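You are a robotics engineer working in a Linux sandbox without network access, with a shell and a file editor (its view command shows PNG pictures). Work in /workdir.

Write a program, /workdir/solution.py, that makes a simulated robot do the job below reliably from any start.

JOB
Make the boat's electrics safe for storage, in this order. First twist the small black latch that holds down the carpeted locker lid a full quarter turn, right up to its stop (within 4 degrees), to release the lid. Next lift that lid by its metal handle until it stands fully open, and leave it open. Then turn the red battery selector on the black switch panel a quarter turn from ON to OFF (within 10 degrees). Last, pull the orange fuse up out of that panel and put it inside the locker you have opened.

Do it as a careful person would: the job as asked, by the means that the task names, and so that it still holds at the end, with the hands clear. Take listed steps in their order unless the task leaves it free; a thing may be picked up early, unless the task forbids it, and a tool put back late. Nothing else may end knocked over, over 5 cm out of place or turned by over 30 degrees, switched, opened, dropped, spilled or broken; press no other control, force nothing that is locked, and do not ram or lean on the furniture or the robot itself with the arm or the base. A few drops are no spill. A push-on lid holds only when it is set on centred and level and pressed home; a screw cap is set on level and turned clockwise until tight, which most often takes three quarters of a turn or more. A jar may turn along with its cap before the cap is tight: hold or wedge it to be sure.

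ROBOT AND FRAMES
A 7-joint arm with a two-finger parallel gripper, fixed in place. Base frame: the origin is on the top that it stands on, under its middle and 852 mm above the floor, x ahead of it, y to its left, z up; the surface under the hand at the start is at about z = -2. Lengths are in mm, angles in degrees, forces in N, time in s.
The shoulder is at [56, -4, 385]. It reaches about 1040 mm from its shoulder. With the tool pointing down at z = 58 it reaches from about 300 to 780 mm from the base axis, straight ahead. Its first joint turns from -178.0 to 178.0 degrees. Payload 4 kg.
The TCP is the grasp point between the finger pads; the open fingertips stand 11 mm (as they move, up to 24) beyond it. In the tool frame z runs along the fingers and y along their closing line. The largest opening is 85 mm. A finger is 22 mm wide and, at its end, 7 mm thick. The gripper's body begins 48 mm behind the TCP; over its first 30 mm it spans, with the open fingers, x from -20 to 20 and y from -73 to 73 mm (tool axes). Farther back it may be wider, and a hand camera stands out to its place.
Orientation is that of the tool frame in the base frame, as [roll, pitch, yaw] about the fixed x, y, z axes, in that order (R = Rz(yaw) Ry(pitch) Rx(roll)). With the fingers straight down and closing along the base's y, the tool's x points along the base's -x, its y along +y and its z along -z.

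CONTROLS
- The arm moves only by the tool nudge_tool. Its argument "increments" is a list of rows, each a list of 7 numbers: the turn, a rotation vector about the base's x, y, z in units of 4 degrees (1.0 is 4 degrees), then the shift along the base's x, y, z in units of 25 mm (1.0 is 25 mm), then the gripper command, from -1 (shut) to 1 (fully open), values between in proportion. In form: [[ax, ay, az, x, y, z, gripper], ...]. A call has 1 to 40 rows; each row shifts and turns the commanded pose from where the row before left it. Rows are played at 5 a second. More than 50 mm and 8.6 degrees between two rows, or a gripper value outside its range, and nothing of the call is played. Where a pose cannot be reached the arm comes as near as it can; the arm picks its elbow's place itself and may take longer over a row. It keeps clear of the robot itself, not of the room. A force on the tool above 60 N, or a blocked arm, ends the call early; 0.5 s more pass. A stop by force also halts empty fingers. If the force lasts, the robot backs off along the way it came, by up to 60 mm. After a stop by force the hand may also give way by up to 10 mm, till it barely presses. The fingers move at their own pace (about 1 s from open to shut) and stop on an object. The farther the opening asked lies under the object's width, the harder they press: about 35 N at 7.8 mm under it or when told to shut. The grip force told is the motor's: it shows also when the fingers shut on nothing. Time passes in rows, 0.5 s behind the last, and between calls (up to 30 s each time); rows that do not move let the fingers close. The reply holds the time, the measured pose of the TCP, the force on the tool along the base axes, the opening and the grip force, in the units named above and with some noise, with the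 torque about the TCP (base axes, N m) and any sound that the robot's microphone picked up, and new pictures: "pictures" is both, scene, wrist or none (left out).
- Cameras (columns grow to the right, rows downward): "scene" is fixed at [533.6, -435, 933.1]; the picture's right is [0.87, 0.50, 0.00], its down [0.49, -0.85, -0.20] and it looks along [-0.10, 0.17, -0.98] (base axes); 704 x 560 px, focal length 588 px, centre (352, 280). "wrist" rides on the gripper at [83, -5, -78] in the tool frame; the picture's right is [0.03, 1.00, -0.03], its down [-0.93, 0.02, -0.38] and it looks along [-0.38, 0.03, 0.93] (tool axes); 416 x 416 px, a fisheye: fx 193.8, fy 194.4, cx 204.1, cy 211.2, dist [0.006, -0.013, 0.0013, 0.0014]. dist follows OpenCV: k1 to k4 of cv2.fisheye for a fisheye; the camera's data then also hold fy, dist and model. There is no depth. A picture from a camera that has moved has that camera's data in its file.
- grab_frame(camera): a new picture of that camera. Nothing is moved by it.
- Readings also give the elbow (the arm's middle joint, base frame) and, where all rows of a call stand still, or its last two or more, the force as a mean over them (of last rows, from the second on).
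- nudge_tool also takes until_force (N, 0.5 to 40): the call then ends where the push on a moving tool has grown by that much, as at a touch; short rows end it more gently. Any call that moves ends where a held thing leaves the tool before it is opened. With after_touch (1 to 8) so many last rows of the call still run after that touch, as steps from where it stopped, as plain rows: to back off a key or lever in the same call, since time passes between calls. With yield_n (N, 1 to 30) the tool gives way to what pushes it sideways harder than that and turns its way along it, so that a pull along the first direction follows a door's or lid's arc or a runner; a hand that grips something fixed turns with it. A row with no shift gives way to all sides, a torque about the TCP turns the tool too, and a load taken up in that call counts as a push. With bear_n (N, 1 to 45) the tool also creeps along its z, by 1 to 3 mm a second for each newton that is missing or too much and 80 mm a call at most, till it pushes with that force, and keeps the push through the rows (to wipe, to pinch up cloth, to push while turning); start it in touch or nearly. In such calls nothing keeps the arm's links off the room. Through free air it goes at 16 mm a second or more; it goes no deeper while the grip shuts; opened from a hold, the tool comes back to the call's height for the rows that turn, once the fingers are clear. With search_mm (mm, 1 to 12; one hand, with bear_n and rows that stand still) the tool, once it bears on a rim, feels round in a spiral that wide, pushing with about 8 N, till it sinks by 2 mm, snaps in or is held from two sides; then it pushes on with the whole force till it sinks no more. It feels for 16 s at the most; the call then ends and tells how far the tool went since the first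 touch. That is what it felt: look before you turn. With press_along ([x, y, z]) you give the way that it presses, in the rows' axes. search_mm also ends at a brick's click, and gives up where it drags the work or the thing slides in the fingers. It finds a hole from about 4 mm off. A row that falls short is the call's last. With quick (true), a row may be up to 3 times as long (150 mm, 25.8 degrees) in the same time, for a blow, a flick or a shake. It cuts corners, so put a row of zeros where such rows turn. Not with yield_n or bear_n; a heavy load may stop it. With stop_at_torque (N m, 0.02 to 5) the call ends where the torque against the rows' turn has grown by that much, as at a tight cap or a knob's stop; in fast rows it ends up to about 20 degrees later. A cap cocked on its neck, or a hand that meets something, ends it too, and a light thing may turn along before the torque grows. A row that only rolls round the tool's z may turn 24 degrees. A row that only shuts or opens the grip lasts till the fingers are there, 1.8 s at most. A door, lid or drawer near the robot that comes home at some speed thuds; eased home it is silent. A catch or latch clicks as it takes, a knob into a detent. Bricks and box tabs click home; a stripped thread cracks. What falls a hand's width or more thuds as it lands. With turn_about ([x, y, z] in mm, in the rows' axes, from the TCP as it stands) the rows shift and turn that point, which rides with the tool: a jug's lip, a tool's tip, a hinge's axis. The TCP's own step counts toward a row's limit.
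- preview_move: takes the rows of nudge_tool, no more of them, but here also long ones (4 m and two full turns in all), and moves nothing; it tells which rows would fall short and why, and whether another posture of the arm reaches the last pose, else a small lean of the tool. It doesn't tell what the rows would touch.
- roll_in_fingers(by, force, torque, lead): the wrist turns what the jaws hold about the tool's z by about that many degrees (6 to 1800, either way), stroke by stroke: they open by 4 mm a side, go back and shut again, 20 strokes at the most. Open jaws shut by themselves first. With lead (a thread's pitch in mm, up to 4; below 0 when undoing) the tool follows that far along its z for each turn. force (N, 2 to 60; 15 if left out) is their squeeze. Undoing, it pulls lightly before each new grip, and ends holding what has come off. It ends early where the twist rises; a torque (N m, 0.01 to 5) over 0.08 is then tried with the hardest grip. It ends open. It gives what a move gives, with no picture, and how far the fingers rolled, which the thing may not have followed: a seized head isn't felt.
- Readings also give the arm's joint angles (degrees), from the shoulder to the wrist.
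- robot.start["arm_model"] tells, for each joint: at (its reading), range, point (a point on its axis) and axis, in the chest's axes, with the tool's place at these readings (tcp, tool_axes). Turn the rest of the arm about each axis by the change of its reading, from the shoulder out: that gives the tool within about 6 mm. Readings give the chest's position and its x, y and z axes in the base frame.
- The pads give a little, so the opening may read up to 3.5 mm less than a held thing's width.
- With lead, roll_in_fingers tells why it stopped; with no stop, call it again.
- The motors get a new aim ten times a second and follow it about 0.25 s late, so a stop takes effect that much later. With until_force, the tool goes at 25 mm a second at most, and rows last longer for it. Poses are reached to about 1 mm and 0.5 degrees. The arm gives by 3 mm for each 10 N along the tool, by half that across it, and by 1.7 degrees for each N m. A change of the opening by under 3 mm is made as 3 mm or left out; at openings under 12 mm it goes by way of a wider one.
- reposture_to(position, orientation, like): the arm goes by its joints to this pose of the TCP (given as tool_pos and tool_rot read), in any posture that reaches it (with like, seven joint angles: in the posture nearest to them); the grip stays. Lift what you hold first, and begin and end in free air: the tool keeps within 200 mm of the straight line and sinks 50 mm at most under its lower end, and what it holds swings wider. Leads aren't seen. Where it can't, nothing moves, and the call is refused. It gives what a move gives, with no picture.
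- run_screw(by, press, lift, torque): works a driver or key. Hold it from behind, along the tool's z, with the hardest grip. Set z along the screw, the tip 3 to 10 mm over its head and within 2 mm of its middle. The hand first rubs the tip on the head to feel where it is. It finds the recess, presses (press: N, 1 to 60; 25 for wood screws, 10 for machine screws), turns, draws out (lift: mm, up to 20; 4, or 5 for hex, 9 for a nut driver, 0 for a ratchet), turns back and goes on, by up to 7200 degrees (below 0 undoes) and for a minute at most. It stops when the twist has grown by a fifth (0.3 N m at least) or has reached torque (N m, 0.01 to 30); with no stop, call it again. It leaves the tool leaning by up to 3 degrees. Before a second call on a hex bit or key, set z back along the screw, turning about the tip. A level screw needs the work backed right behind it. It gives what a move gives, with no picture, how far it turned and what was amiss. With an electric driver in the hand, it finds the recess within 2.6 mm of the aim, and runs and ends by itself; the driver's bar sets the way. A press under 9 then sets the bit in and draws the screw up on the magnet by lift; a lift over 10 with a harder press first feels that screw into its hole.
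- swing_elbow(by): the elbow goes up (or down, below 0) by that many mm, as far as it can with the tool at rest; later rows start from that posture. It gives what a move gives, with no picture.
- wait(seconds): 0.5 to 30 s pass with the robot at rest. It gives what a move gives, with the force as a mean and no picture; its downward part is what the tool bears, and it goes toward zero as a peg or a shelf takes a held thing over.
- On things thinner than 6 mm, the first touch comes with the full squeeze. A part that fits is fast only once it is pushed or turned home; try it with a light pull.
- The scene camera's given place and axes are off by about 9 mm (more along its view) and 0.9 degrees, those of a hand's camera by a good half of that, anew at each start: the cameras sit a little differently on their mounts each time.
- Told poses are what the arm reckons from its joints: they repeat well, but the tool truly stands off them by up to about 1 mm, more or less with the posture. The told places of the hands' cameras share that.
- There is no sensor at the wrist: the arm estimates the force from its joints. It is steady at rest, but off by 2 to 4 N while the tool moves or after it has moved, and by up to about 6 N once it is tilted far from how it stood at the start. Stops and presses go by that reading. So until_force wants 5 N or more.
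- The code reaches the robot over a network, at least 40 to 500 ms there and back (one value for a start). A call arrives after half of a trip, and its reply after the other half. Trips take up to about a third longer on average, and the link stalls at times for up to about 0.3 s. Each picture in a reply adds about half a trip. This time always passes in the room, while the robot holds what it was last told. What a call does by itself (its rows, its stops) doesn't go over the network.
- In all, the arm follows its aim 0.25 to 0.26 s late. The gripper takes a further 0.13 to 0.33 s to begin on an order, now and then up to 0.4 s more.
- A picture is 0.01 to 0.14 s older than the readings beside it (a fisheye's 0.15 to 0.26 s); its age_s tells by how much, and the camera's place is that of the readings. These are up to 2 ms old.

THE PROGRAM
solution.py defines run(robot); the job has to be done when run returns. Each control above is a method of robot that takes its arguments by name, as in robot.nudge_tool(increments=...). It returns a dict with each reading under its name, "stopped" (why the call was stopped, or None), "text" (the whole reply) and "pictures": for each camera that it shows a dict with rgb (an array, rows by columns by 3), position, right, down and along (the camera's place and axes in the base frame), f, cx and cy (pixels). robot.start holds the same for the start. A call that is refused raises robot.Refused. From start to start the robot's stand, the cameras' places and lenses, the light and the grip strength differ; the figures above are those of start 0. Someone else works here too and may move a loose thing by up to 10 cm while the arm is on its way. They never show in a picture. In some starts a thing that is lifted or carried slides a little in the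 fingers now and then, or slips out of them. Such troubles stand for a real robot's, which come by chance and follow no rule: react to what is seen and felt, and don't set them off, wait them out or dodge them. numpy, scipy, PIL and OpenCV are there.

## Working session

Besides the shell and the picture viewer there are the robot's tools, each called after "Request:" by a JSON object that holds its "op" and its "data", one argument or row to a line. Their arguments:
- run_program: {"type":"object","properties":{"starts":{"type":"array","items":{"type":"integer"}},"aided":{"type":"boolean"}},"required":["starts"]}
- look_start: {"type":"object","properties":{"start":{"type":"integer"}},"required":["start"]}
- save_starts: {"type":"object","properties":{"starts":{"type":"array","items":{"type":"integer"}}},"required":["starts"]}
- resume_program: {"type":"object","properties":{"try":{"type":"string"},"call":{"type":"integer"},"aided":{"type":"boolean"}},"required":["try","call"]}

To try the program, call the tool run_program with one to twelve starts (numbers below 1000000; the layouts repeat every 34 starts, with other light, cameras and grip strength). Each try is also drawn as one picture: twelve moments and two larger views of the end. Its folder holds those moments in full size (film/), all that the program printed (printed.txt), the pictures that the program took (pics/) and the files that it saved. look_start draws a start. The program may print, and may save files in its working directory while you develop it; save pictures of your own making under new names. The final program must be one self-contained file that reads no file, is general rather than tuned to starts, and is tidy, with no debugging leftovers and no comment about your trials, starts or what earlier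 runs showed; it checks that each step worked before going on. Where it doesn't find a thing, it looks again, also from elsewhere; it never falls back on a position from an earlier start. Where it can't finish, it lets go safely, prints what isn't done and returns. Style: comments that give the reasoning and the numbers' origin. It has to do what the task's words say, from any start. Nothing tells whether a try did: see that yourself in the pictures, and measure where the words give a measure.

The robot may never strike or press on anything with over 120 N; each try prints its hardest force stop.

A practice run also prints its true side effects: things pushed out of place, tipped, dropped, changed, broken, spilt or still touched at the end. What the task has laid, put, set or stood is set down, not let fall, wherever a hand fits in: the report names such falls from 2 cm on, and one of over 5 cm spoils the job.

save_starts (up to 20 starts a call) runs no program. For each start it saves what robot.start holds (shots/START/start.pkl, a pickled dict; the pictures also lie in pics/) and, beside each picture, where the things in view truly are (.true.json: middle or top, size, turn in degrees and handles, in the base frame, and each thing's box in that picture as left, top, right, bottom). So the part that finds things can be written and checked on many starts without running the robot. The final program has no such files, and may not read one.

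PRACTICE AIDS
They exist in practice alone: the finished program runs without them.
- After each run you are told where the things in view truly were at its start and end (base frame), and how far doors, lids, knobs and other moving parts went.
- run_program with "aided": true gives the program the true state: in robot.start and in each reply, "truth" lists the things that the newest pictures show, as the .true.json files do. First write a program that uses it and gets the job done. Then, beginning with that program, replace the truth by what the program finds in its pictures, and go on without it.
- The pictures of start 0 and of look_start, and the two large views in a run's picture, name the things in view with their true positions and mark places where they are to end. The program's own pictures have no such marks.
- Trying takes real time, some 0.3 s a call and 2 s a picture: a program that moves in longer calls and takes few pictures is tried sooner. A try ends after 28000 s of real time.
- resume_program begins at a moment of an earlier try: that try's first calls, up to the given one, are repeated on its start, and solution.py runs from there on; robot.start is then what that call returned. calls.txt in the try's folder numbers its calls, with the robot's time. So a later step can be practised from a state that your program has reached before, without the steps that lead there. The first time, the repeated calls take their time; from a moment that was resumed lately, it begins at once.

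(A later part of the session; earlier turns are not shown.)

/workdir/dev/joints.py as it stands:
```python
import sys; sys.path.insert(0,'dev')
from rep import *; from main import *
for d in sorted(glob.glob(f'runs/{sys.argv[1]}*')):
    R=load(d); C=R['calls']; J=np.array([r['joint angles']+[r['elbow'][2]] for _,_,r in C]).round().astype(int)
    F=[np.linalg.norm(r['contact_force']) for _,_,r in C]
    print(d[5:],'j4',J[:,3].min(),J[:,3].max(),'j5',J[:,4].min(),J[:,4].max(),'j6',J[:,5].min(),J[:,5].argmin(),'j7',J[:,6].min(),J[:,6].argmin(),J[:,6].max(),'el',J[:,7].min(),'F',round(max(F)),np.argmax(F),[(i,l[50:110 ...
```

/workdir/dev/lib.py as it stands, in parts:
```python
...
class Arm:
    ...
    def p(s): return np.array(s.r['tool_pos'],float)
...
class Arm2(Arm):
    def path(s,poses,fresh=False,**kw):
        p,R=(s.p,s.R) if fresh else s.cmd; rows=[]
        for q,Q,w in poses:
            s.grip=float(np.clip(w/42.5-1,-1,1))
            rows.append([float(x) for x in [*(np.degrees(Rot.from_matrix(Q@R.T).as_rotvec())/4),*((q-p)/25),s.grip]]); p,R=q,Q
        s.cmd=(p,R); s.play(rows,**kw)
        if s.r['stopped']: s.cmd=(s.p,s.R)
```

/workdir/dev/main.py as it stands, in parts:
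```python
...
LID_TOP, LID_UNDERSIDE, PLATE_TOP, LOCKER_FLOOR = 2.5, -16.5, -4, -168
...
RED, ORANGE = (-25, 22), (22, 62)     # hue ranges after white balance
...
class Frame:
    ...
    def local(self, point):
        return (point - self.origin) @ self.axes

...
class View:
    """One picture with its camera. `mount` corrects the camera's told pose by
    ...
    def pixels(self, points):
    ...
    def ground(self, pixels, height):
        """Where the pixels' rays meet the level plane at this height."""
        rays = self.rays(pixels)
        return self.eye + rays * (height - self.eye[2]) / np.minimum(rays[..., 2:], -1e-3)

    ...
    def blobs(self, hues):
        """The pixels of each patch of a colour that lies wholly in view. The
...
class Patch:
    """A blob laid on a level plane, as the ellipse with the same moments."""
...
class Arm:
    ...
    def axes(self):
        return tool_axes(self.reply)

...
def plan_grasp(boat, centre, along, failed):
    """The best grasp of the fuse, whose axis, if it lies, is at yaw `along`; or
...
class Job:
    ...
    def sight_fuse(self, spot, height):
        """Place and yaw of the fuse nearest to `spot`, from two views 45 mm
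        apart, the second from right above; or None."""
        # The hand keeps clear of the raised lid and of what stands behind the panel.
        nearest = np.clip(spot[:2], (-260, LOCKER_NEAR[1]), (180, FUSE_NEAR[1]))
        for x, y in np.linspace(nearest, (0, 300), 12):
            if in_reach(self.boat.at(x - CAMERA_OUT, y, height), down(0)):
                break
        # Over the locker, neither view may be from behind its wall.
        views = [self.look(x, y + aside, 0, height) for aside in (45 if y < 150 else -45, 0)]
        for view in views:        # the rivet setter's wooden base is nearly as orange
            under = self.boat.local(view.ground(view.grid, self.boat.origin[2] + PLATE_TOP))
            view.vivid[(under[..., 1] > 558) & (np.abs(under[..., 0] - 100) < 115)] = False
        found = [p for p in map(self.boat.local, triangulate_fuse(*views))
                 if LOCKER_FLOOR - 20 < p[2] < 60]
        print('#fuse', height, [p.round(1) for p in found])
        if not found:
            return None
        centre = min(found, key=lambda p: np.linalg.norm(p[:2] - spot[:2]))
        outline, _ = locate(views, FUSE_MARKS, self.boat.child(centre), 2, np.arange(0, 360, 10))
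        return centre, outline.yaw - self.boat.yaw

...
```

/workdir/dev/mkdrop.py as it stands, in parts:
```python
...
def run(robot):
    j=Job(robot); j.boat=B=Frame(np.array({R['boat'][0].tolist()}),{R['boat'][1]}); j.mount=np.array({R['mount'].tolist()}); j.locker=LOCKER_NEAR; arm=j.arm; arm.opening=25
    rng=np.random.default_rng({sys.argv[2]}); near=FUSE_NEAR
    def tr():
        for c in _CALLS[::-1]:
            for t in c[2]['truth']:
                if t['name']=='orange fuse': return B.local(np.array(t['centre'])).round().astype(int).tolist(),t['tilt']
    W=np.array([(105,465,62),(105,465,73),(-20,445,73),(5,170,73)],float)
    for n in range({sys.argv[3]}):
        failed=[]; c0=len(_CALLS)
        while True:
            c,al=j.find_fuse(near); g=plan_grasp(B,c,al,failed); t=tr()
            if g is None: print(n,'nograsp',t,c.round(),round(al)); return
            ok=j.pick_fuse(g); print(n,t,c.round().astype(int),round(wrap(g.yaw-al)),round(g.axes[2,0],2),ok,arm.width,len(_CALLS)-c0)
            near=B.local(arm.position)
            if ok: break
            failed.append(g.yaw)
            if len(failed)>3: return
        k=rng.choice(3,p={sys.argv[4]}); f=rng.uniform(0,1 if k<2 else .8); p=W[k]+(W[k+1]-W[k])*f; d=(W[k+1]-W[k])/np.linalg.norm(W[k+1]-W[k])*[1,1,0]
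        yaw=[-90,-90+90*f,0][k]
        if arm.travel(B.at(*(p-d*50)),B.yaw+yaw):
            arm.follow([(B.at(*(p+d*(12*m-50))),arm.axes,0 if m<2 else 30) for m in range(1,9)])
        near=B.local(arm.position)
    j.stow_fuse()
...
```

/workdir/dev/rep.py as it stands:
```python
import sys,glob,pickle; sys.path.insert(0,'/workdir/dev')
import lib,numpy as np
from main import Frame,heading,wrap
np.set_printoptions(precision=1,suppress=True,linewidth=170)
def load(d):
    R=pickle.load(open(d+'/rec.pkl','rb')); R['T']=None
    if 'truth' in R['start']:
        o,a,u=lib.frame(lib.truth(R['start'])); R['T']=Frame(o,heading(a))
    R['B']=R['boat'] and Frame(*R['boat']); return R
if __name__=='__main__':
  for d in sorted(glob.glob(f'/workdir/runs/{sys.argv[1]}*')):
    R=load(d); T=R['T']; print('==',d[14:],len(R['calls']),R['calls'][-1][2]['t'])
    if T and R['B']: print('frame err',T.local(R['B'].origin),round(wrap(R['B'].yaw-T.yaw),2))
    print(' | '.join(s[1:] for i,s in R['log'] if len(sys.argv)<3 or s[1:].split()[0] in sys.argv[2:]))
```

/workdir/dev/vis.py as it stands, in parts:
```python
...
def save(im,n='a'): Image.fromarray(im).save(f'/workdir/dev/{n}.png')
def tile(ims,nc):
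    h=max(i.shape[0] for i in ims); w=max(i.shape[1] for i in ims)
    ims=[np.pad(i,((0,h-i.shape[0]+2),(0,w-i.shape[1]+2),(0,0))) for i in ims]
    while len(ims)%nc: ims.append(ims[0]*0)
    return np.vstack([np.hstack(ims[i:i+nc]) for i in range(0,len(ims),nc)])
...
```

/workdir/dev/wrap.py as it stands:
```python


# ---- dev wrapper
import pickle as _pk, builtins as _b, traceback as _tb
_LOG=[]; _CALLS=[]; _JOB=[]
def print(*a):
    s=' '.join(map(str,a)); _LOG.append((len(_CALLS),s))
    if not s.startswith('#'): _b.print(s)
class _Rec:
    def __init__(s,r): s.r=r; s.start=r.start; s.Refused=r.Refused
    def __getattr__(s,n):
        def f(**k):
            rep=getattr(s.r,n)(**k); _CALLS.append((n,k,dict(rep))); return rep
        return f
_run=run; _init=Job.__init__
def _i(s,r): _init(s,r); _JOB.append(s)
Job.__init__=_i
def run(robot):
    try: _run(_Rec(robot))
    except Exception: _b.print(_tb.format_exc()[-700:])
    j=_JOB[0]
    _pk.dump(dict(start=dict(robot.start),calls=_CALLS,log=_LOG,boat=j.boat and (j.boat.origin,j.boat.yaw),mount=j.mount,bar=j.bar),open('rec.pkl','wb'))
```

Request:
{"op": "run_program", "data": {
  "starts": [13,8,31],
  "aided": true
}}

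```text
start 13: the program ran to its end; ended at 244 s after 148 calls; force stops 0; side effects: none; picture: runs/025_start13/film.png
truly, at the start (base frame, mm): locker latch middle [452.0, -288.0, 7.0], turned to 0.0 degrees (shut 0.0, open 90.0); deck locker lid middle [588.0, -309.0, -11.0], turned to -0.0 degrees (shut 0.0, open 100.0); battery switch middle [505.0, -110.0, 18.0], turned to 90.0 degrees (shut 0.0, open 90.0); orange fuse middle [408.0, 14.0, 22.0], turned 136.0 degrees
truly, at the end (base frame, mm): locker latch middle [452.0, -276.0, 7.0], turned to 90.0 degrees (shut 0.0, open 90.0); deck locker lid middle [676.0, -396.0, 106.0], turned to 100.0 degrees (shut 0.0, open 100.0); battery switch middle [505.0, -110.0, 18.0], turned to 0.0 degrees (shut 0.0, open 90.0); orange fuse middle [556.0, -342.0, -160.0], turned -134.0 degrees; lidded deck locker top [589.0, -311.0, -172.0], turned 136.0 degrees; locker lamp switch middle [472.0, -41.0, 25.0], turned to -0.0 degrees (shut 0.0, open 36.0); stern lamp switch middle [439.0, -10.0, 25.0], turned to -0.0 degrees (shut 0.0, open 36.0)
truly, parts that move: locker latch turns from 0 (shut) to 90 (open) degrees: 0 at the start, 0 to 90 on the way, 90 at the end; deck locker lid turns from 0 (shut) to 100 (open) degrees: -0 at the start, -0 to 100 on the way, 100 at the end; battery switch turns from 0 (shut) to 90 (open) degrees: 90 at the start, -0 to 90 on the way, 0 at the end; port hinge leaf turns from 0 (shut) to 170 (open) degrees: -0 at the start, -0 to -0 on the way, -0 at the end; locker lamp switch turns from 0 (shut) to 36 (open) degrees: -0 at the start, -0 to -0 on the way, -0 at the end; stern lamp switch turns from 0 (shut) to 36 (open) degrees: -0 at the start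, -0 to -0 on the way, -0 at the end; rivet setter lever turns from 0 (shut) to 45 (open) degrees: -0 at the start, -0 to -0 on the way, -0 at the end; starboard hinge leaf turns from 0 (shut) to 170 (open) degrees: 0 at the start, 0 to 0 on the way, 0 at the end
Done: latch released, lid open, battery off, fuse in the locker.

start 8: the program ran to its end; ended at 254 s after 147 calls; force stops 0; side effects: none; picture: runs/025_start8/film.png
truly, at the start (base frame, mm): locker latch middle [305.0, 496.0, 11.0], turned to 0.0 degrees (shut 0.0, open 90.0); deck locker lid middle [320.0, 633.0, -7.0], turned to -0.0 degrees (shut 0.0, open 100.0); battery switch middle [124.0, 542.0, 22.0], turned to 90.0 degrees (shut 0.0, open 90.0); orange fuse middle [5.0, 440.0, 26.0], turned -132.0 degrees
truly, at the end (base frame, mm): locker latch middle [293.0, 496.0, 11.0], turned to 90.0 degrees (shut 0.0, open 90.0); deck locker lid middle [403.0, 724.0, 110.0], turned to 100.0 degrees (shut 0.0, open 100.0); battery switch middle [124.0, 542.0, 22.0], turned to -0.0 degrees (shut 0.0, open 90.0); orange fuse middle [356.0, 602.0, -156.0], turned -56.0 degrees; lidded deck locker top [322.0, 634.0, -168.0], turned -132.0 degrees; locker lamp switch middle [57.0, 506.0, 29.0], turned to -0.0 degrees (shut 0.0, open 36.0); stern lamp switch middle [27.0, 472.0, 29.0], turned to -0.0 degrees (shut 0.0, open 36.0)
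truly, parts that move: locker latch turns from 0 (shut) to 90 (open) degrees: 0 at the start, 0 to 90 on the way, 90 at the end; deck locker lid turns from 0 (shut) to 100 (open) degrees: -0 at the start, -0 to 100 on the way, 100 at the end; battery switch turns from 0 (shut) to 90 (open) degrees: 90 at the start, -0 to 90 on the way, -0 at the end; locker lamp switch turns from 0 (shut) to 36 (open) degrees: -0 at the start, -0 to -0 on the way, -0 at the end; stern lamp switch turns from 0 (shut) to 36 (open) degrees: -0 at the start, -0 to -0 on the way, -0 at the end; rivet setter lever turns from 0 (shut) to 45 (open) degrees: -0 at the start, -0 to -0 on the way, -0 at the end
Done: latch released, lid open, battery off, fuse in the locker.

start 31: the program ran to its end; ended at 280 s after 146 calls; force stops 0; side effects: none; picture: runs/025_start31/film.png
truly, at the start (base frame, mm): locker latch middle [510.0, 178.0, 14.0], turned to 0.0 degrees (shut 0.0, open 90.0); deck locker lid middle [615.0, 266.0, -3.0], turned to -0.0 degrees (shut 0.0, open 100.0); battery switch middle [411.0, 335.0, 25.0], turned to 90.0 degrees (shut 0.0, open 90.0); orange fuse middle [254.0, 343.0, 29.0], turned -176.0 degrees; locker lamp switch middle [337.0, 355.0, 33.0], turned to -0.0 degrees (shut 0.0, open 36.0); stern lamp switch middle [292.0, 352.0, 33.0], turned to -0.0 degrees (shut 0.0, open 36.0); rivet setter lever middle [34.0, 242.0, 170.0], turned to -0.0 degrees (shut 0.0, open 45.0)
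truly, at the end (base frame, mm): locker latch middle [501.0, 186.0, 14.0], turned to 90.0 degrees (shut 0.0, open 90.0); deck locker lid middle [738.0, 276.0, 113.0], turned to 100.0 degrees (shut 0.0, open 100.0); battery switch middle [411.0, 335.0, 25.0], turned to -0.0 degrees (shut 0.0, open 90.0); orange fuse middle [621.0, 220.0, -153.0], turned -86.0 degrees; lidded deck locker top [617.0, 266.0, -165.0], turned -176.0 degrees; locker lamp switch middle [337.0, 355.0, 33.0], turned to -0.0 degrees (shut 0.0, open 36.0); stern lamp switch middle [292.0, 352.0, 33.0], turned to -0.0 degrees (shut 0.0, open 36.0)
truly, parts that move: locker latch turns from 0 (shut) to 90 (open) degrees: 0 at the start, 0 to 90 on the way, 90 at the end; deck locker lid turns from 0 (shut) to 100 (open) degrees: -0 at the start, -0 to 100 on the way, 100 at the end; battery switch turns from 0 (shut) to 90 (open) degrees: 90 at the start, -0 to 90 on the way, -0 at the end; locker lamp switch turns from 0 (shut) to 36 (open) degrees: -0 at the start, -0 to -0 on the way, -0 at the end; stern lamp switch turns from 0 (shut) to 36 (open) degrees: -0 at the start, -0 to -0 on the way, -0 at the end; rivet setter lever turns from 0 (shut) to 45 (open) degrees: -0 at the start, -0 to -0 on the way, -0 at the end
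Done: latch released, lid open, battery off, fuse in the locker.
```

```bash
cd /workdir; python dev/rep.py 025 fp forced cal lid latch hook seat locker sel put; python dev/joints.py 025
```

```text
== 025_start13 148 243.8
frame err [ 0.4  1.2 -0.7] 0.15
fp 1 True | fp 2 False | fp 3 True | fp 4 False | fp 5 True | fp 6 True | fp 7 True | fp 8 False | fp 9 True | fp 10 True | forced 6 | cal [ 0.5 -0.7  0.1 -2.   5.6  3.4] 415 415 | fp 11 True | lid 0.32 0.77 [ 39.7 179.3  32. ] | latch 0.61 [-80.5 230.3   0. ] 0.0 | latch 0.56 [-80.9 229.8   0. ] 18.0 | latch 0.69 [-79.8 230.8   0. ] 89.2 | hook [ 99.  104.7] | seat 5 100.9 | seat 6 100.9 | locker 0.66 [ -0.2 109.3 -18. ] | sel 0.69 [ 85.5 307.2   0. ] 0.0 | forced 22 | sel 0.62 [ 85.7 307.4   0. ] 90.7 | put [106.  463.1  47.9] -90 True [ -45.  110. -105.]
== 025_start31 146 279.4
frame err [-0.4  0.1 -0. ] 0.06
fp 1 True | fp 2 True | fp 3 True | fp 4 False | fp 5 True | fp 6 False | fp 7 True | fp 8 False | fp 9 True | fp 10 True | forced 6 | cal [ 0.4  0.1  0.3 10.   1.9  4. ] 352 352 | fp 11 True | lid 0.25 0.63 [ 39.5 181.   32. ] | latch 0.6 [-79. 232.   0.] 0.8 | latch 0.54 [-79.2 231.9   0. ] 21.8 | latch 0.7 [-79.5 232.3   0. ] 89.2 | hook [ 98.  104.7] | seat 5 100.5 | seat 6 100.5 | locker 0.41 [ -0.5 110.  -18. ] | sel 0.64 [ 86.5 309.1   0. ] 0.0 | forced 22 | sel 0.6 [ 86.2 308.8   0. ] 90.0 | put [106.1 464.8  47.9] -90 True [ -45.  110. -104.]
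== 025_start8 147 254.2
frame err [ 0.1  0.1 -0.6] 0.08
fp 1 True | fp 2 False | fp 3 True | fp 4 False | fp 5 True | fp 6 True | fp 7 True | fp 8 False | fp 9 False | fp 10 True | fp 11 True | forced 6 | cal [ 0.6 -0.1 -0.2 -2.9  0.8  0.6] 435 435 | fp 12 True | lid 0.32 0.8 [ 37.5 180.3  32. ] | latch 0.63 [-81.  231.2   0. ] 0.0 | latch 0.59 [-80.6 230.6   0. ] 20.2 | latch 0.67 [-80. 232.   0.] 89.2 | hook [ 90.  105.2] | seat 5 100.7 | seat 6 100.6 | locker 0.68 [ -0.5 109.  -18. ] | sel 0.66 [ 85.  308.1   0. ] 0.0 | forced 22 | sel 0.62 [ 85.2 308.6   0. ] 88.5 | put [105.6 464.4  47.9] -90 True [ -45.  109. -104.]
025_start13 j4 7 136 j5 -29 69 j6 -72 80 j7 -109 24 74 el 417 F 9 68 [(111, "w 1 (row 1: the arm can't take that pose from this posture; ")]
025_start31 j4 13 132 j5 -34 154 j6 -88 87 j7 -145 96 70 el 428 F 8 67 []
025_start8 j4 13 120 j5 -33 54 j6 -53 79 j7 -109 23 75 el 363 F 5 109 []
```

```bash
cd /workdir; sed -i 's/(-20,445,73),(5,170,73)/(-12,445,73),(-12,190,50)/; s/1 if k<2 else .8/1 if k<2 else .95/' dev/mkdrop.py; python dev/mkdrop.py 024_start31 101 8 "[.2,.3,.5]"
```

```text
resume at 84
```

Request:
{"op": "resume_program", "data": {
  "try": "024_start31",
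  "call": 84,
  "aided": true
}}

```text
start 31: the program ran to its end; ended at 527 s after 260 calls; force stops 0; side effects: none; picture: runs/026_start31/film.png
truly, at the start (base frame, mm): locker latch middle [510.0, 178.0, 14.0], turned to 0.0 degrees (shut 0.0, open 90.0); deck locker lid middle [615.0, 266.0, -3.0], turned to -0.0 degrees (shut 0.0, open 100.0); battery switch middle [411.0, 335.0, 25.0], turned to 90.0 degrees (shut 0.0, open 90.0); orange fuse middle [254.0, 343.0, 29.0], turned -176.0 degrees; locker lamp switch middle [337.0, 355.0, 33.0], turned to -0.0 degrees (shut 0.0, open 36.0); stern lamp switch middle [292.0, 352.0, 33.0], turned to -0.0 degrees (shut 0.0, open 36.0); rivet setter lever middle [34.0, 242.0, 170.0], turned to -0.0 degrees (shut 0.0, open 45.0)
truly, at the end (base frame, mm): locker latch middle [501.0, 186.0, 14.0], turned to 90.0 degrees (shut 0.0, open 90.0); deck locker lid middle [738.0, 276.0, 113.0], turned to 100.0 degrees (shut 0.0, open 100.0); battery switch middle [411.0, 335.0, 25.0], turned to -0.0 degrees (shut 0.0, open 90.0); orange fuse middle [267.0, 487.0, 13.0], turned -97.0 degrees; lidded deck locker top [617.0, 266.0, -165.0], turned -176.0 degrees; port hinge leaf middle [147.0, -288.0, -13.0], turned to -0.0 degrees (shut 0.0, open 170.0)
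truly, parts that move: locker latch turns from 0 (shut) to 90 (open) degrees: 0 at the start, 0 to 90 on the way, 90 at the end; deck locker lid turns from 0 (shut) to 100 (open) degrees: -0 at the start, -0 to 100 on the way, 100 at the end; battery switch turns from 0 (shut) to 90 (open) degrees: 90 at the start, -0 to 90 on the way, -0 at the end; locker lamp switch turns from 0 (shut) to 36 (open) degrees: -0 at the start, -0 to -0 on the way, -0 at the end; stern lamp switch turns from 0 (shut) to 36 (open) degrees: -0 at the start, -0 to -0 on the way, 0 at the end; rivet setter lever turns from 0 (shut) to 45 (open) degrees: -0 at the start, -0 to -0 on the way, -0 at the end; port hinge leaf turns from 0 (shut) to 170 (open) degrees: -0 at the start, -0 to -0 on the way, -0 at the end
0 ([107, 464, 26], 0) [107 464  31] 172 0.0 True 16.1 16
1 ([-20, 359, 4], 90) [-22 356   4] 0 0.0 True 15.6 24
2 ([2, 391, 4], 90) [  6 390   2] 0 -0.5 True 15.2 31
3 ([36, 439, 20], 90) [ 33 441  20] 0 0.0 True 15.6 30
4 ([-10, 376, 4], 90) [ -7 376   3] 0 0.0 True 16.1 24
5 ([-20, 391, 4], 90) [-17 389   3] 0 0.0 True 15.6 24
6 ([-84, 312, 4], 90) [-84 309   4] 0 0.0 True 15.6 24
Traceback (most recent call last):
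  File "solution.py", line 1025, in run
    try: _run(_Rec(robot))
         ~~~~^^^^^^^^^^^^^
  File "solution.py", line 994, in run
    c,al=j.find_fuse(near); g=plan_grasp(B,c,al,failed); t=tr()
         ~~~~~~~~~~~^^^^^^
  File "solution.py", line 876, in find_fuse
    raise Trouble('the fuse is nowhere to be seen')
<run_path>.Trouble: the fuse is nowhere to be seen
```

```bash
cd /workdir; python dev/mkdrop.py 022_start21 102 8 "[.2,.3,.5]"
```

```text
resume at 85
```

Request:
{"op": "resume_program", "data": {
  "try": "022_start21",
  "call": 85,
  "aided": true
}}

```text
start 21: the program ran to its end; ended at 514 s after 248 calls; force stops 0; side effects: none; picture: runs/027_start21/film.png
truly, at the start (base frame, mm): locker latch middle [440.0, -294.0, 7.0], turned to 0.0 degrees (shut 0.0, open 90.0); deck locker lid middle [574.0, -322.0, -11.0], turned to -0.0 degrees (shut 0.0, open 100.0); battery switch middle [503.0, -118.0, 18.0], turned to 90.0 degrees (shut 0.0, open 90.0); orange fuse middle [412.0, 10.0, 22.0], turned 133.0 degrees; locker lamp switch middle [473.0, -48.0, 25.0], turned to -0.0 degrees (shut 0.0, open 36.0); stern lamp switch middle [442.0, -15.0, 25.0], turned to -0.0 degrees (shut 0.0, open 36.0)
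truly, at the end (base frame, mm): 
truly, parts that move: locker latch turns from 0 (shut) to 90 (open) degrees: 0 at the start, 0 to 90 on the way, 90 at the end; deck locker lid turns from 0 (shut) to 100 (open) degrees: -0 at the start, -0 to 100 on the way, 100 at the end; battery switch turns from 0 (shut) to 90 (open) degrees: 90 at the start, -0 to 90 on the way, -0 at the end; locker lamp switch turns from 0 (shut) to 36 (open) degrees: -0 at the start, -0 to -0 on the way, -0 at the end; stern lamp switch turns from 0 (shut) to 36 (open) degrees: -0 at the start, -0 to -0 on the way, -0 at the end; rivet setter lever turns from 0 (shut) to 45 (open) degrees: -0 at the start, -0 to -0 on the way, -0 at the end
0 ([107, 464, 26], 0) [106 464  31] -175 0.0 True 15.9 16
1 ([104, 465, 33], 1) [103 465  38] 0 0.0 True 15.6 17
2 ([-54, 254, 4], 90) [-51 254   5] 90 0.0 True 24.0 24
3 ([-7, 356, 4], 90) [ -7 359   6] 90 0.0 True 24.0 24
4 ([-8, 397, 4], 90) [ -8 401   8] 90 0.0 True 24.0 31
5 ([-19, 353, 4], 90) [-19 356   6] 90 0.0 True 24.0 24
6 ([73, 473, 20], 90) [ 69 474  20] 0 0.0 True 15.6 23
7 ([-42, 310, 4], 90) [-44 310   6] 0 0.0 True 15.6 24
```

```bash
cd /workdir; python - <<'E'
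import sys; sys.path.insert(0,'dev')
from rep import *
from vis import *
import main as M
R=load('runs/026_start31'); B=R['B']; P=np.array([267,487,13.]); print(B.local(P))
print([s[1:] for i,s in R['log']][-13:])
pics=[(i,c[2]) for i,c in enumerate(R['calls']) if c[2].get('pictures')][-22:]
ims=[]
for i,r in pics:
    v=M.View(r,'wrist',R['mount']); e=B.local(v.eye)
    if e[0]>70 and e[1]>300:
        px=v.pixels(P); print(i,e,px,[(B.local(p.centre).round(),round(p.width),round(p.length)) for p in (M.Patch(v,b,13) for b in v.blobs(M.ORANGE))])
        im=r['pictures']['wrist']['rgb'].copy(); cv2.circle(im,tuple(px.astype(int)),14,(0,255,0),1); ims.append(im)
save(tile(ims[-4:],4))
E
```

```text
[249.3 439.   10. ]
['fuse 85 [array([-83. , 309.7,  -0.5])]', 'fuse 85 [array([-84.2, 309.2,   4.1])]', ' ([-84, 312, 4], 90) [-84 309   4] 0 0.0 True 15.6 24', 'fuse 85 []', 'fuse 170 []', 'fuse 170 []', 'fuse 170 []', 'fuse 170 []', 'fuse 170 [array([250.1, 435.6,   8.6])]', 'fuse 85 []', 'fuse 170 []', 'fuse 170 []', 'fuse 170 []']
225 [ 85.  336.3 251.2] [142.   15.5] [(array([ 19., 644.,  10.]), 27, 94)]
228 [ 84.4 380.9 251.2] [176.9  10.9] [(array([ 21., 639.,  10.]), 24, 82), (array([ 83., 565.,  10.]), 35, 142)]
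231 [184.  376.  252.5] [167.6  74.8] [(array([105., 722.,  10.]), 24, 90), (array([139., 580.,  10.]), 12, 21), (array([250., 435.,  10.]), 22, 25)]
234 [185.  421.4 251.2] [205.5  72.7] [(array([105., 714.,  10.]), 27, 75), (array([103., 577.,  10.]), 14, 25), (array([142., 588.,  10.]), 15, 34), (array([250., 435.,  10.]), 23, 23)]
237 [184.7 392.2 166.5] [159.7  50.6] []
240 [185.3 436.5 166.1] [217.5  49.4] [(array([249., 436.,  10.]), 23, 24)]
```

View /workdir/dev/a.png

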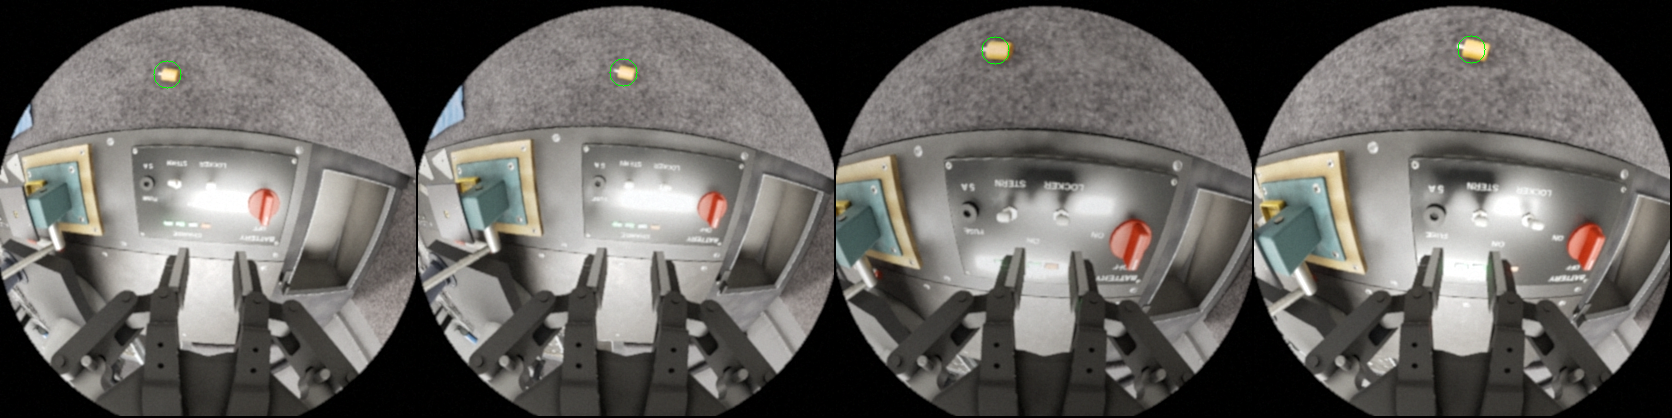

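```bash
cd /workdir; sed -i 's/(180, FUSE_NEAR\[1\]))/(320, FUSE_NEAR[1]))/' dev/main.py; grep -n "nearest = np.clip" dev/main.py; python - <<'E'
import sys; sys.path.insert(0,'dev')
from rep import *
R=load('runs/027_start21'); B=R['B']
print([s[1:] for i,s in R['log']][-5:])
print([(t['name'],B.local(np.array(t['centre'])).round().tolist()) for t in R['calls'][-1][2]['truth'] if 'centre' in t])
E
python dev/joints.py 027; python dev/joints.py 026
```

```text
846:        nearest = np.clip(spot[:2], (-260, LOCKER_NEAR[1]), (320, FUSE_NEAR[1]))
[' ([-42, 310, 4], 90) [-44 310   6] 0 0.0 True 15.6 24', 'fuse 85 [array([ 54.6, 231.9,  -3.5])]', 'fuse 85 [array([ 52.4, 221. ,  -7. ])]', 'put [ 52.4 221.    8.9] 90 True [ -45.  110. -102.]', 'fuse 85 [array([ -43.6,  109.9, -153.2])]']
[]
027_start21 j4 61 140 j5 9 78 j6 -1 118 j7 -68 152 110 el 393 F 5 151 []
026_start31 j4 63 142 j5 -58 83 j6 -30 71 j7 -76 128 142 el 493 F 5 131 []
```

View /workdir/runs/027_start21/film.png

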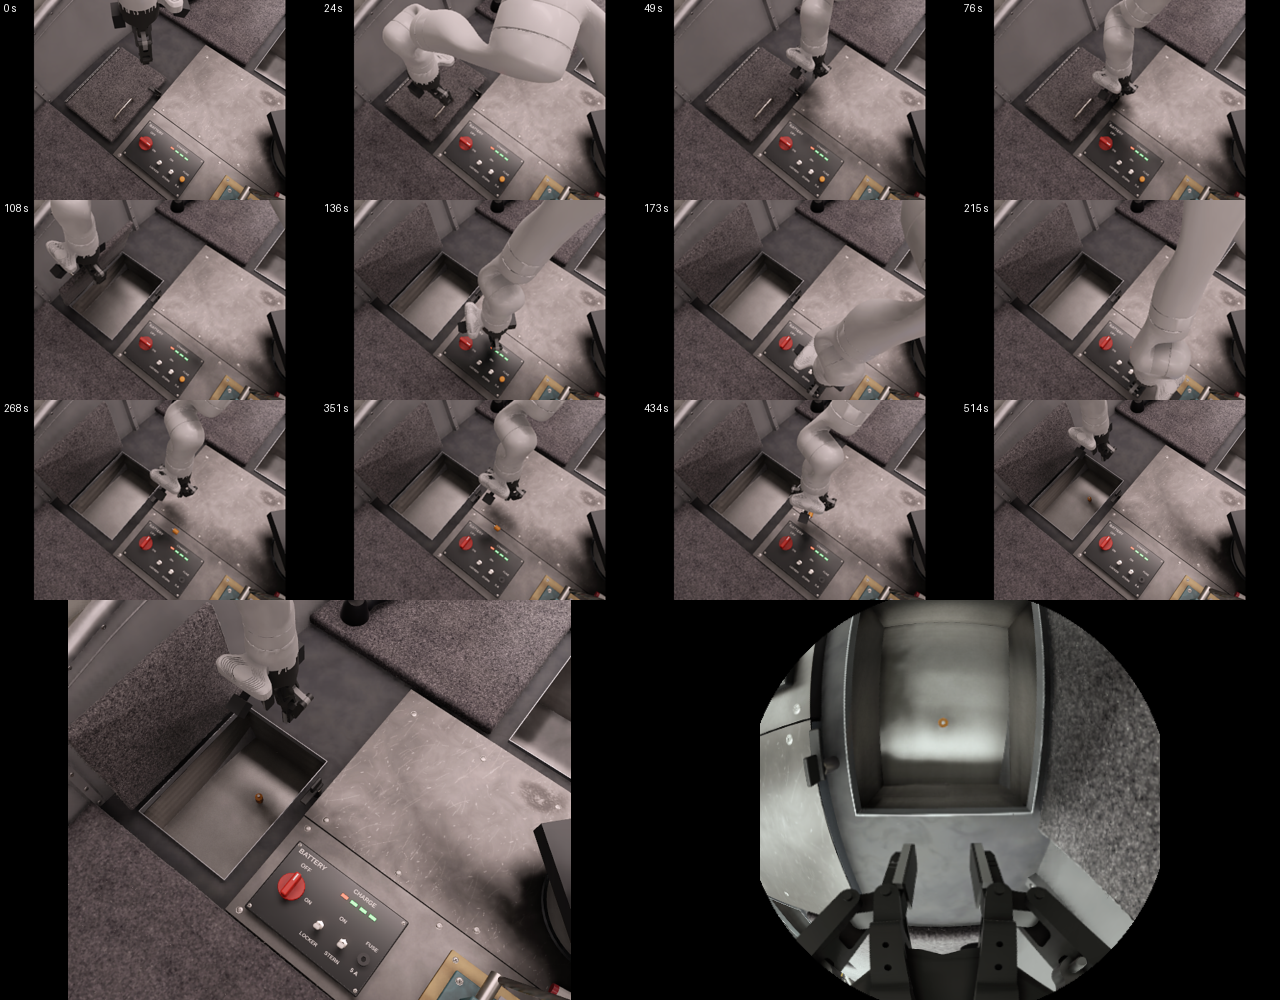

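```bash
cd /workdir; python dev/mkdrop.py 024_start26 103 9 "[.3,.5,.2]"
```

```text
resume at 85
```

Request:
{"op": "resume_program", "data": {
  "try": "024_start26",
  "call": 85,
  "aided": true
}}

```text
start 26: the program ran to its end; ended at 329 s after 102 calls; force stops 0; side effects: none; picture: runs/028_start26/film.png
truly, at the start (base frame, mm): locker latch middle [355.0, 468.0, 14.0], turned to 0.0 degrees (shut 0.0, open 90.0); deck locker lid middle [390.0, 601.0, -3.0], turned to -0.0 degrees (shut 0.0, open 100.0); battery switch middle [183.0, 540.0, 26.0], turned to 90.0 degrees (shut 0.0, open 90.0); orange fuse middle [50.0, 456.0, 30.0], turned -140.0 degrees; locker lamp switch middle [112.0, 513.0, 33.0], turned to -0.0 degrees (shut 0.0, open 36.0); stern lamp switch middle [77.0, 485.0, 33.0], turned to -0.0 degrees (shut 0.0, open 36.0); rivet setter lever middle [-71.0, 246.0, 171.0], turned to -0.0 degrees (shut 0.0, open 45.0)
truly, at the end (base frame, mm): locker latch middle [343.0, 469.0, 14.0], turned to 90.0 degrees (shut 0.0, open 90.0); deck locker lid middle [485.0, 680.0, 113.0], turned to 100.0 degrees (shut 0.0, open 100.0); battery switch middle [183.0, 540.0, 26.0], turned to -0.0 degrees (shut 0.0, open 90.0); orange fuse middle [-49.0, 434.0, 7.0], turned -146.0 degrees; lidded deck locker top [392.0, 602.0, -165.0], turned -140.0 degrees; port hinge leaf middle [327.0, -121.0, -12.0], turned to -0.0 degrees (shut 0.0, open 170.0); rubber grommet middle [689.0, -92.0, 9.0], turned -169.0 degrees
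truly, parts that move: locker latch turns from 0 (shut) to 90 (open) degrees: 0 at the start, 0 to 90 on the way, 90 at the end; deck locker lid turns from 0 (shut) to 100 (open) degrees: -0 at the start, -0 to 100 on the way, 100 at the end; battery switch turns from 0 (shut) to 90 (open) degrees: 90 at the start, -0 to 90 on the way, -0 at the end; locker lamp switch turns from 0 (shut) to 36 (open) degrees: -0 at the start, -0 to -0 on the way, -0 at the end; stern lamp switch turns from 0 (shut) to 36 (open) degrees: -0 at the start, -0 to -0 on the way, -0 at the end; rivet setter lever turns from 0 (shut) to 45 (open) degrees: -0 at the start, -0 to -0 on the way, -0 at the end; port upper drawer slides from 0 (shut) to 200 (open) mm: 39 at the start, 39 to 39 on the way, 39 at the end; port hinge leaf turns from 0 (shut) to 170 (open) degrees: -0 at the start, -0 to -0 on the way, -0 at the end
0 ([107, 465, 27], 0) [106 464  33] -78 0.0 True 16.1 16
1 ([50, 461, 20], 90) [ 48 461  20] 0 0.0 True 15.6 23
Traceback (most recent call last):
  File "solution.py", line 1025, in run
    try: _run(_Rec(robot))
         ~~~~^^^^^^^^^^^^^
  File "solution.py", line 994, in run
    c,al=j.find_fuse(near); g=plan_grasp(B,c,al,failed); t=tr()
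         ~~~~~~~~~~~^^^^^^
  File "solution.py", line 876, in find_fuse
    raise Trouble('the fuse is nowhere to be seen')
<run_path>.Trouble: the fuse is nowhere to be seen
```

```bash
cd /workdir; python dev/mkdrop.py 022_start28 103 0 "[.3,.5,.2]"
```

```text
resume at 85
```

Request:
{"op": "resume_program", "data": {
  "try": "022_start28",
  "call": 109,
  "aided": true
}}

```text
start 28: the program ran to its end; ended at 207 s after 26 calls; force stops 0; side effects: none; picture: runs/029_start28/film.png
truly, at the start (base frame, mm): locker latch middle [545.0, 197.0, 14.0], turned to 0.0 degrees (shut 0.0, open 90.0); deck locker lid middle [646.0, 290.0, -4.0], turned to -0.0 degrees (shut 0.0, open 100.0); battery switch middle [439.0, 351.0, 25.0], turned to 90.0 degrees (shut 0.0, open 90.0); orange fuse middle [282.0, 353.0, 29.0], turned -173.0 degrees; stern lamp switch middle [320.0, 363.0, 32.0], turned to -0.0 degrees (shut 0.0, open 36.0); rivet setter lever middle [66.0, 242.0, 170.0], turned to -0.0 degrees (shut 0.0, open 45.0); locker lamp switch middle [365.0, 368.0, 32.0], turned to -0.0 degrees (shut 0.0, open 36.0); mandrel tray middle [57.0, 306.0, 26.0], turned -173.0 degrees
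truly, at the end (base frame, mm): locker latch middle [535.0, 205.0, 14.0], turned to 90.0 degrees (shut 0.0, open 90.0); deck locker lid middle [769.0, 305.0, 112.0], turned to 100.0 degrees (shut 0.0, open 100.0); battery switch middle [439.0, 351.0, 25.0], turned to -0.0 degrees (shut 0.0, open 90.0); orange fuse middle [569.0, 240.0, -158.0], turned -85.0 degrees; lidded deck locker top [648.0, 290.0, -166.0], turned -173.0 degrees; locker lamp switch middle [365.0, 368.0, 32.0], turned to -0.0 degrees (shut 0.0, open 36.0); stern lamp switch middle [320.0, 363.0, 32.0], turned to -0.0 degrees (shut 0.0, open 36.0)
truly, parts that move: locker latch turns from 0 (shut) to 90 (open) degrees: 0 at the start, 0 to 90 on the way, 90 at the end; deck locker lid turns from 0 (shut) to 100 (open) degrees: -0 at the start, -0 to 100 on the way, 100 at the end; battery switch turns from 0 (shut) to 90 (open) degrees: 90 at the start, -0 to 90 on the way, -0 at the end; stern lamp switch turns from 0 (shut) to 36 (open) degrees: -0 at the start, -0 to -0 on the way, -0 at the end; rivet setter lever turns from 0 (shut) to 45 (open) degrees: -0 at the start, -0 to -0 on the way, -0 at the end; locker lamp switch turns from 0 (shut) to 36 (open) degrees: -0 at the start, -0 to -0 on the way, -0 at the end
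The fuse slipped and fell into the locker; it is left where it lies.
```

```bash
cd /workdir; python - <<'E'
import sys; sys.path.insert(0,'dev')
from rep import *
from vis import *
import main as M
R=load('runs/028_start26'); B=R['B']; P=np.array([-49,434,7.]); print(B.local(P))
print([s[1:] for i,s in R['log']][-11:])
pics=[(i,c[2]) for i,c in enumerate(R['calls']) if c[2].get('pictures')][-18:]
ims=[];ims2=[]
for i,r in pics:
    v=M.View(r,'wrist',R['mount']); e=B.local(v.eye)
    if e[0]>0 and e[1]>400:
        under=B.local(v.ground(v.grid,B.origin[2]+M.PLATE_TOP)); m=(under[...,1]>558)&(np.abs(under[...,0]-100)<115); viv=v.vivid.copy(); v.vivid[m]=False
        px=v.pixels(P); print(i,e,px,[(B.local(p.centre).round(),round(p.width),round(p.length)) for p in (M.Patch(v,b,7) for b in v.blobs(M.ORANGE))])
        im=r['pictures']['wrist']['rgb'].copy(); x,y=px.astype(int); s=np.s_[max(y-30,0):y+30,max(x-30,0):x+30]
        ims.append(cv2.resize(im[s],None,fx=4,fy=4,interpolation=cv2.INTER_CUBIC)); ims2.append(cv2.resize(np.uint8(np.dstack([viv,v.vivid,v.clear])[s]*200),None,fx=4,fy=4,interpolation=cv2.INTER_NEAREST))
save(tile(ims+ims2,len(ims)))
for al in (0,45,90):
    g=M.plan_grasp(B,B.local(P),al,[]); print(g and (g.place,g.yaw,g.axes[2,0]))
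E
python dev/rep.py 024_start29 fuse;python dev/rep.py 024_start32 fuse
```

```text
[152.9 555.    3.9]
['fuse 85 [array([ 47.9, 460.6,  20.1])]', ' ([50, 461, 20], 90) [ 48 461  20] 0 0.0 True 15.6 23', 'fuse 85 []', 'fuse 170 []', 'fuse 170 []', 'fuse 170 []', 'fuse 170 []', 'fuse 170 []', 'fuse 170 []', 'fuse 170 []', 'fuse 170 []']
49 [101.3 429.2 161.4] [80.5 85. ] []
52 [101.2 473.  160.8] [118.3  74.8] [(array([154., 550.,   4.]), 10, 25)]
56 [100.6 430.4 248. ] [118.2  94.4] [(array([154., 550.,   4.]), 10, 26)]
59 [100.5 473.8 246.3] [149.1  88.3] [(array([155., 551.,   4.]), 12, 25)]
83 [175.7 429.2 246. ] [120.9 145.9] [(array([155., 550.,   4.]), 10, 24)]
(array([152.9, 548. ,  31.4]), 270, np.float64(0.0))
(array([170. , 537.9,  33.7]), 135, np.float64(0.49999999999999994))
(array([170. , 537.9,  33.7]), 135, np.float64(0.49999999999999994))
== 024_start29 143 244.2
fuse 85 [array([106.1, 464. ,  31.8])] | fuse 85 [array([-32.8, 375.8,   6.5])] | fuse 85 [array([-33.7, 375.1,   6.4])] | fuse 85 [array([ -40.9,  108.9, -154.7])]
== 024_start32 145 253.8
fuse 85 [array([106.5, 464. ,  31.4])] | fuse 85 [array([-24.2, 429.5,   5.4])] | fuse 85 [array([-23.8, 429.2,   5.9])] | fuse 85 [array([ -44.2,  109.5, -158.4])]
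```

View /workdir/dev/a.png

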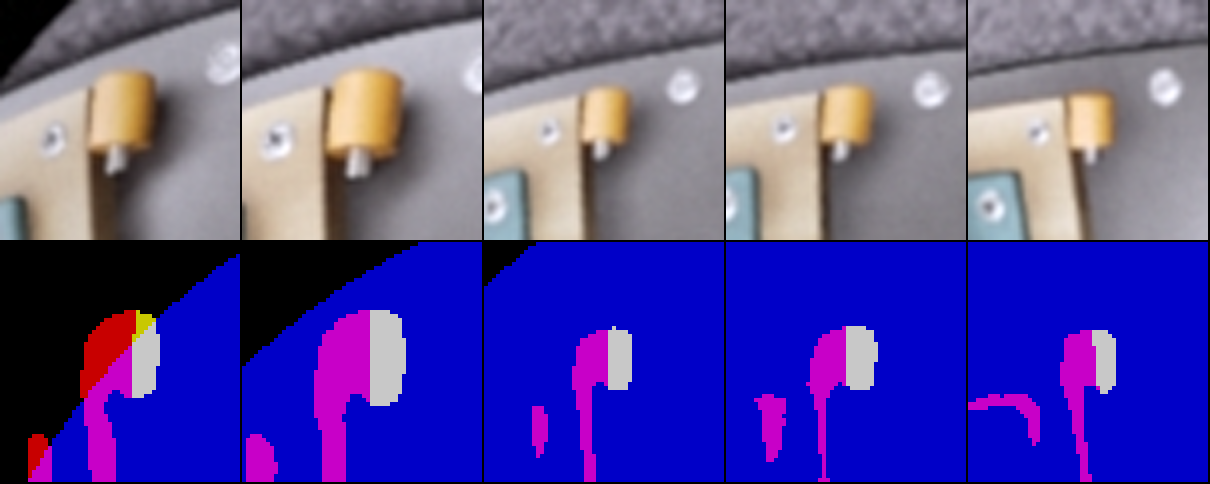

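```bash
cd /workdir; cat > dev/t27.py <<'E'
import sys,os; sys.path.insert(0,'/workdir/dev')
from rep import *
from main import *
from multiprocessing import Pool
def one(d):
    R=load(d); B=R['B']; out=[]
    if not B: return out
    k=[i for i,s in R['log'] if s.startswith('#fuse')]
    if not k: return out
    for i,r in [(-1,R['start'])]+[(i,c[2]) for i,c in enumerate(R['calls']) if c[2].get('pictures') and i<k[0]]:
        for cam in r['pictures']:
            v=View(r,cam,R['mount'] if cam=='wrist' else np.zeros(6))
            under=B.local(v.ground(v.grid,B.origin[2]+PLATE_TOP)); v.vivid[(under[...,1]>558)&(np.abs(under[...,0]-100)<115)]=False
            for b in v.blobs(ORANGE):
                p=Patch(v,b,B.origin[2]+26); c=B.local(p.centre); out.append((*c[:2],p.width,p.length,cam=='wrist',i>k[0]-8))
    return out
if __name__=='__main__':
    A=np.array(sum(Pool(4).map(one,[d for a in ('013','020','022','024') for d in sorted(glob.glob(f'/workdir/runs/{a}*'))]),[]))
    t=np.linalg.norm(A[:,:2]-(105,465),axis=1)<35
    for n,m in (('true scene',t&(A[:,4]==0)),('true wrist',t&(A[:,4]==1)),('close',t&(A[:,5]==1))): print(n,m.sum(),np.percentile(A[m,2:4],[0,5,50,100],axis=0).T.ravel())
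    F=A[~t&(A[:,2]>6)&(A[:,2]<27)&(A[:,3]<38)]; print(len(F)); print(F[np.argsort(F[:,1])][:60].round().astype(int).tolist())
E
python dev/t27.py
```

```text
true scene 35 [19.4 19.9 21.  23.3 21.3 21.5 28.  31.9]
true wrist 143 [ 3.7 18.9 20.4 25.3  7.4 19.8 25.1 45.5]
close 73 [ 3.9 19.4 20.1 21.2  7.6 20.  21.5 26.5]
4
[[72, 381, 13, 18, 0, 0], [112, 428, 20, 21, 0, 0], [-681, 529, 9, 14, 0, 0], [15, 535, 15, 37, 0, 0]]
```

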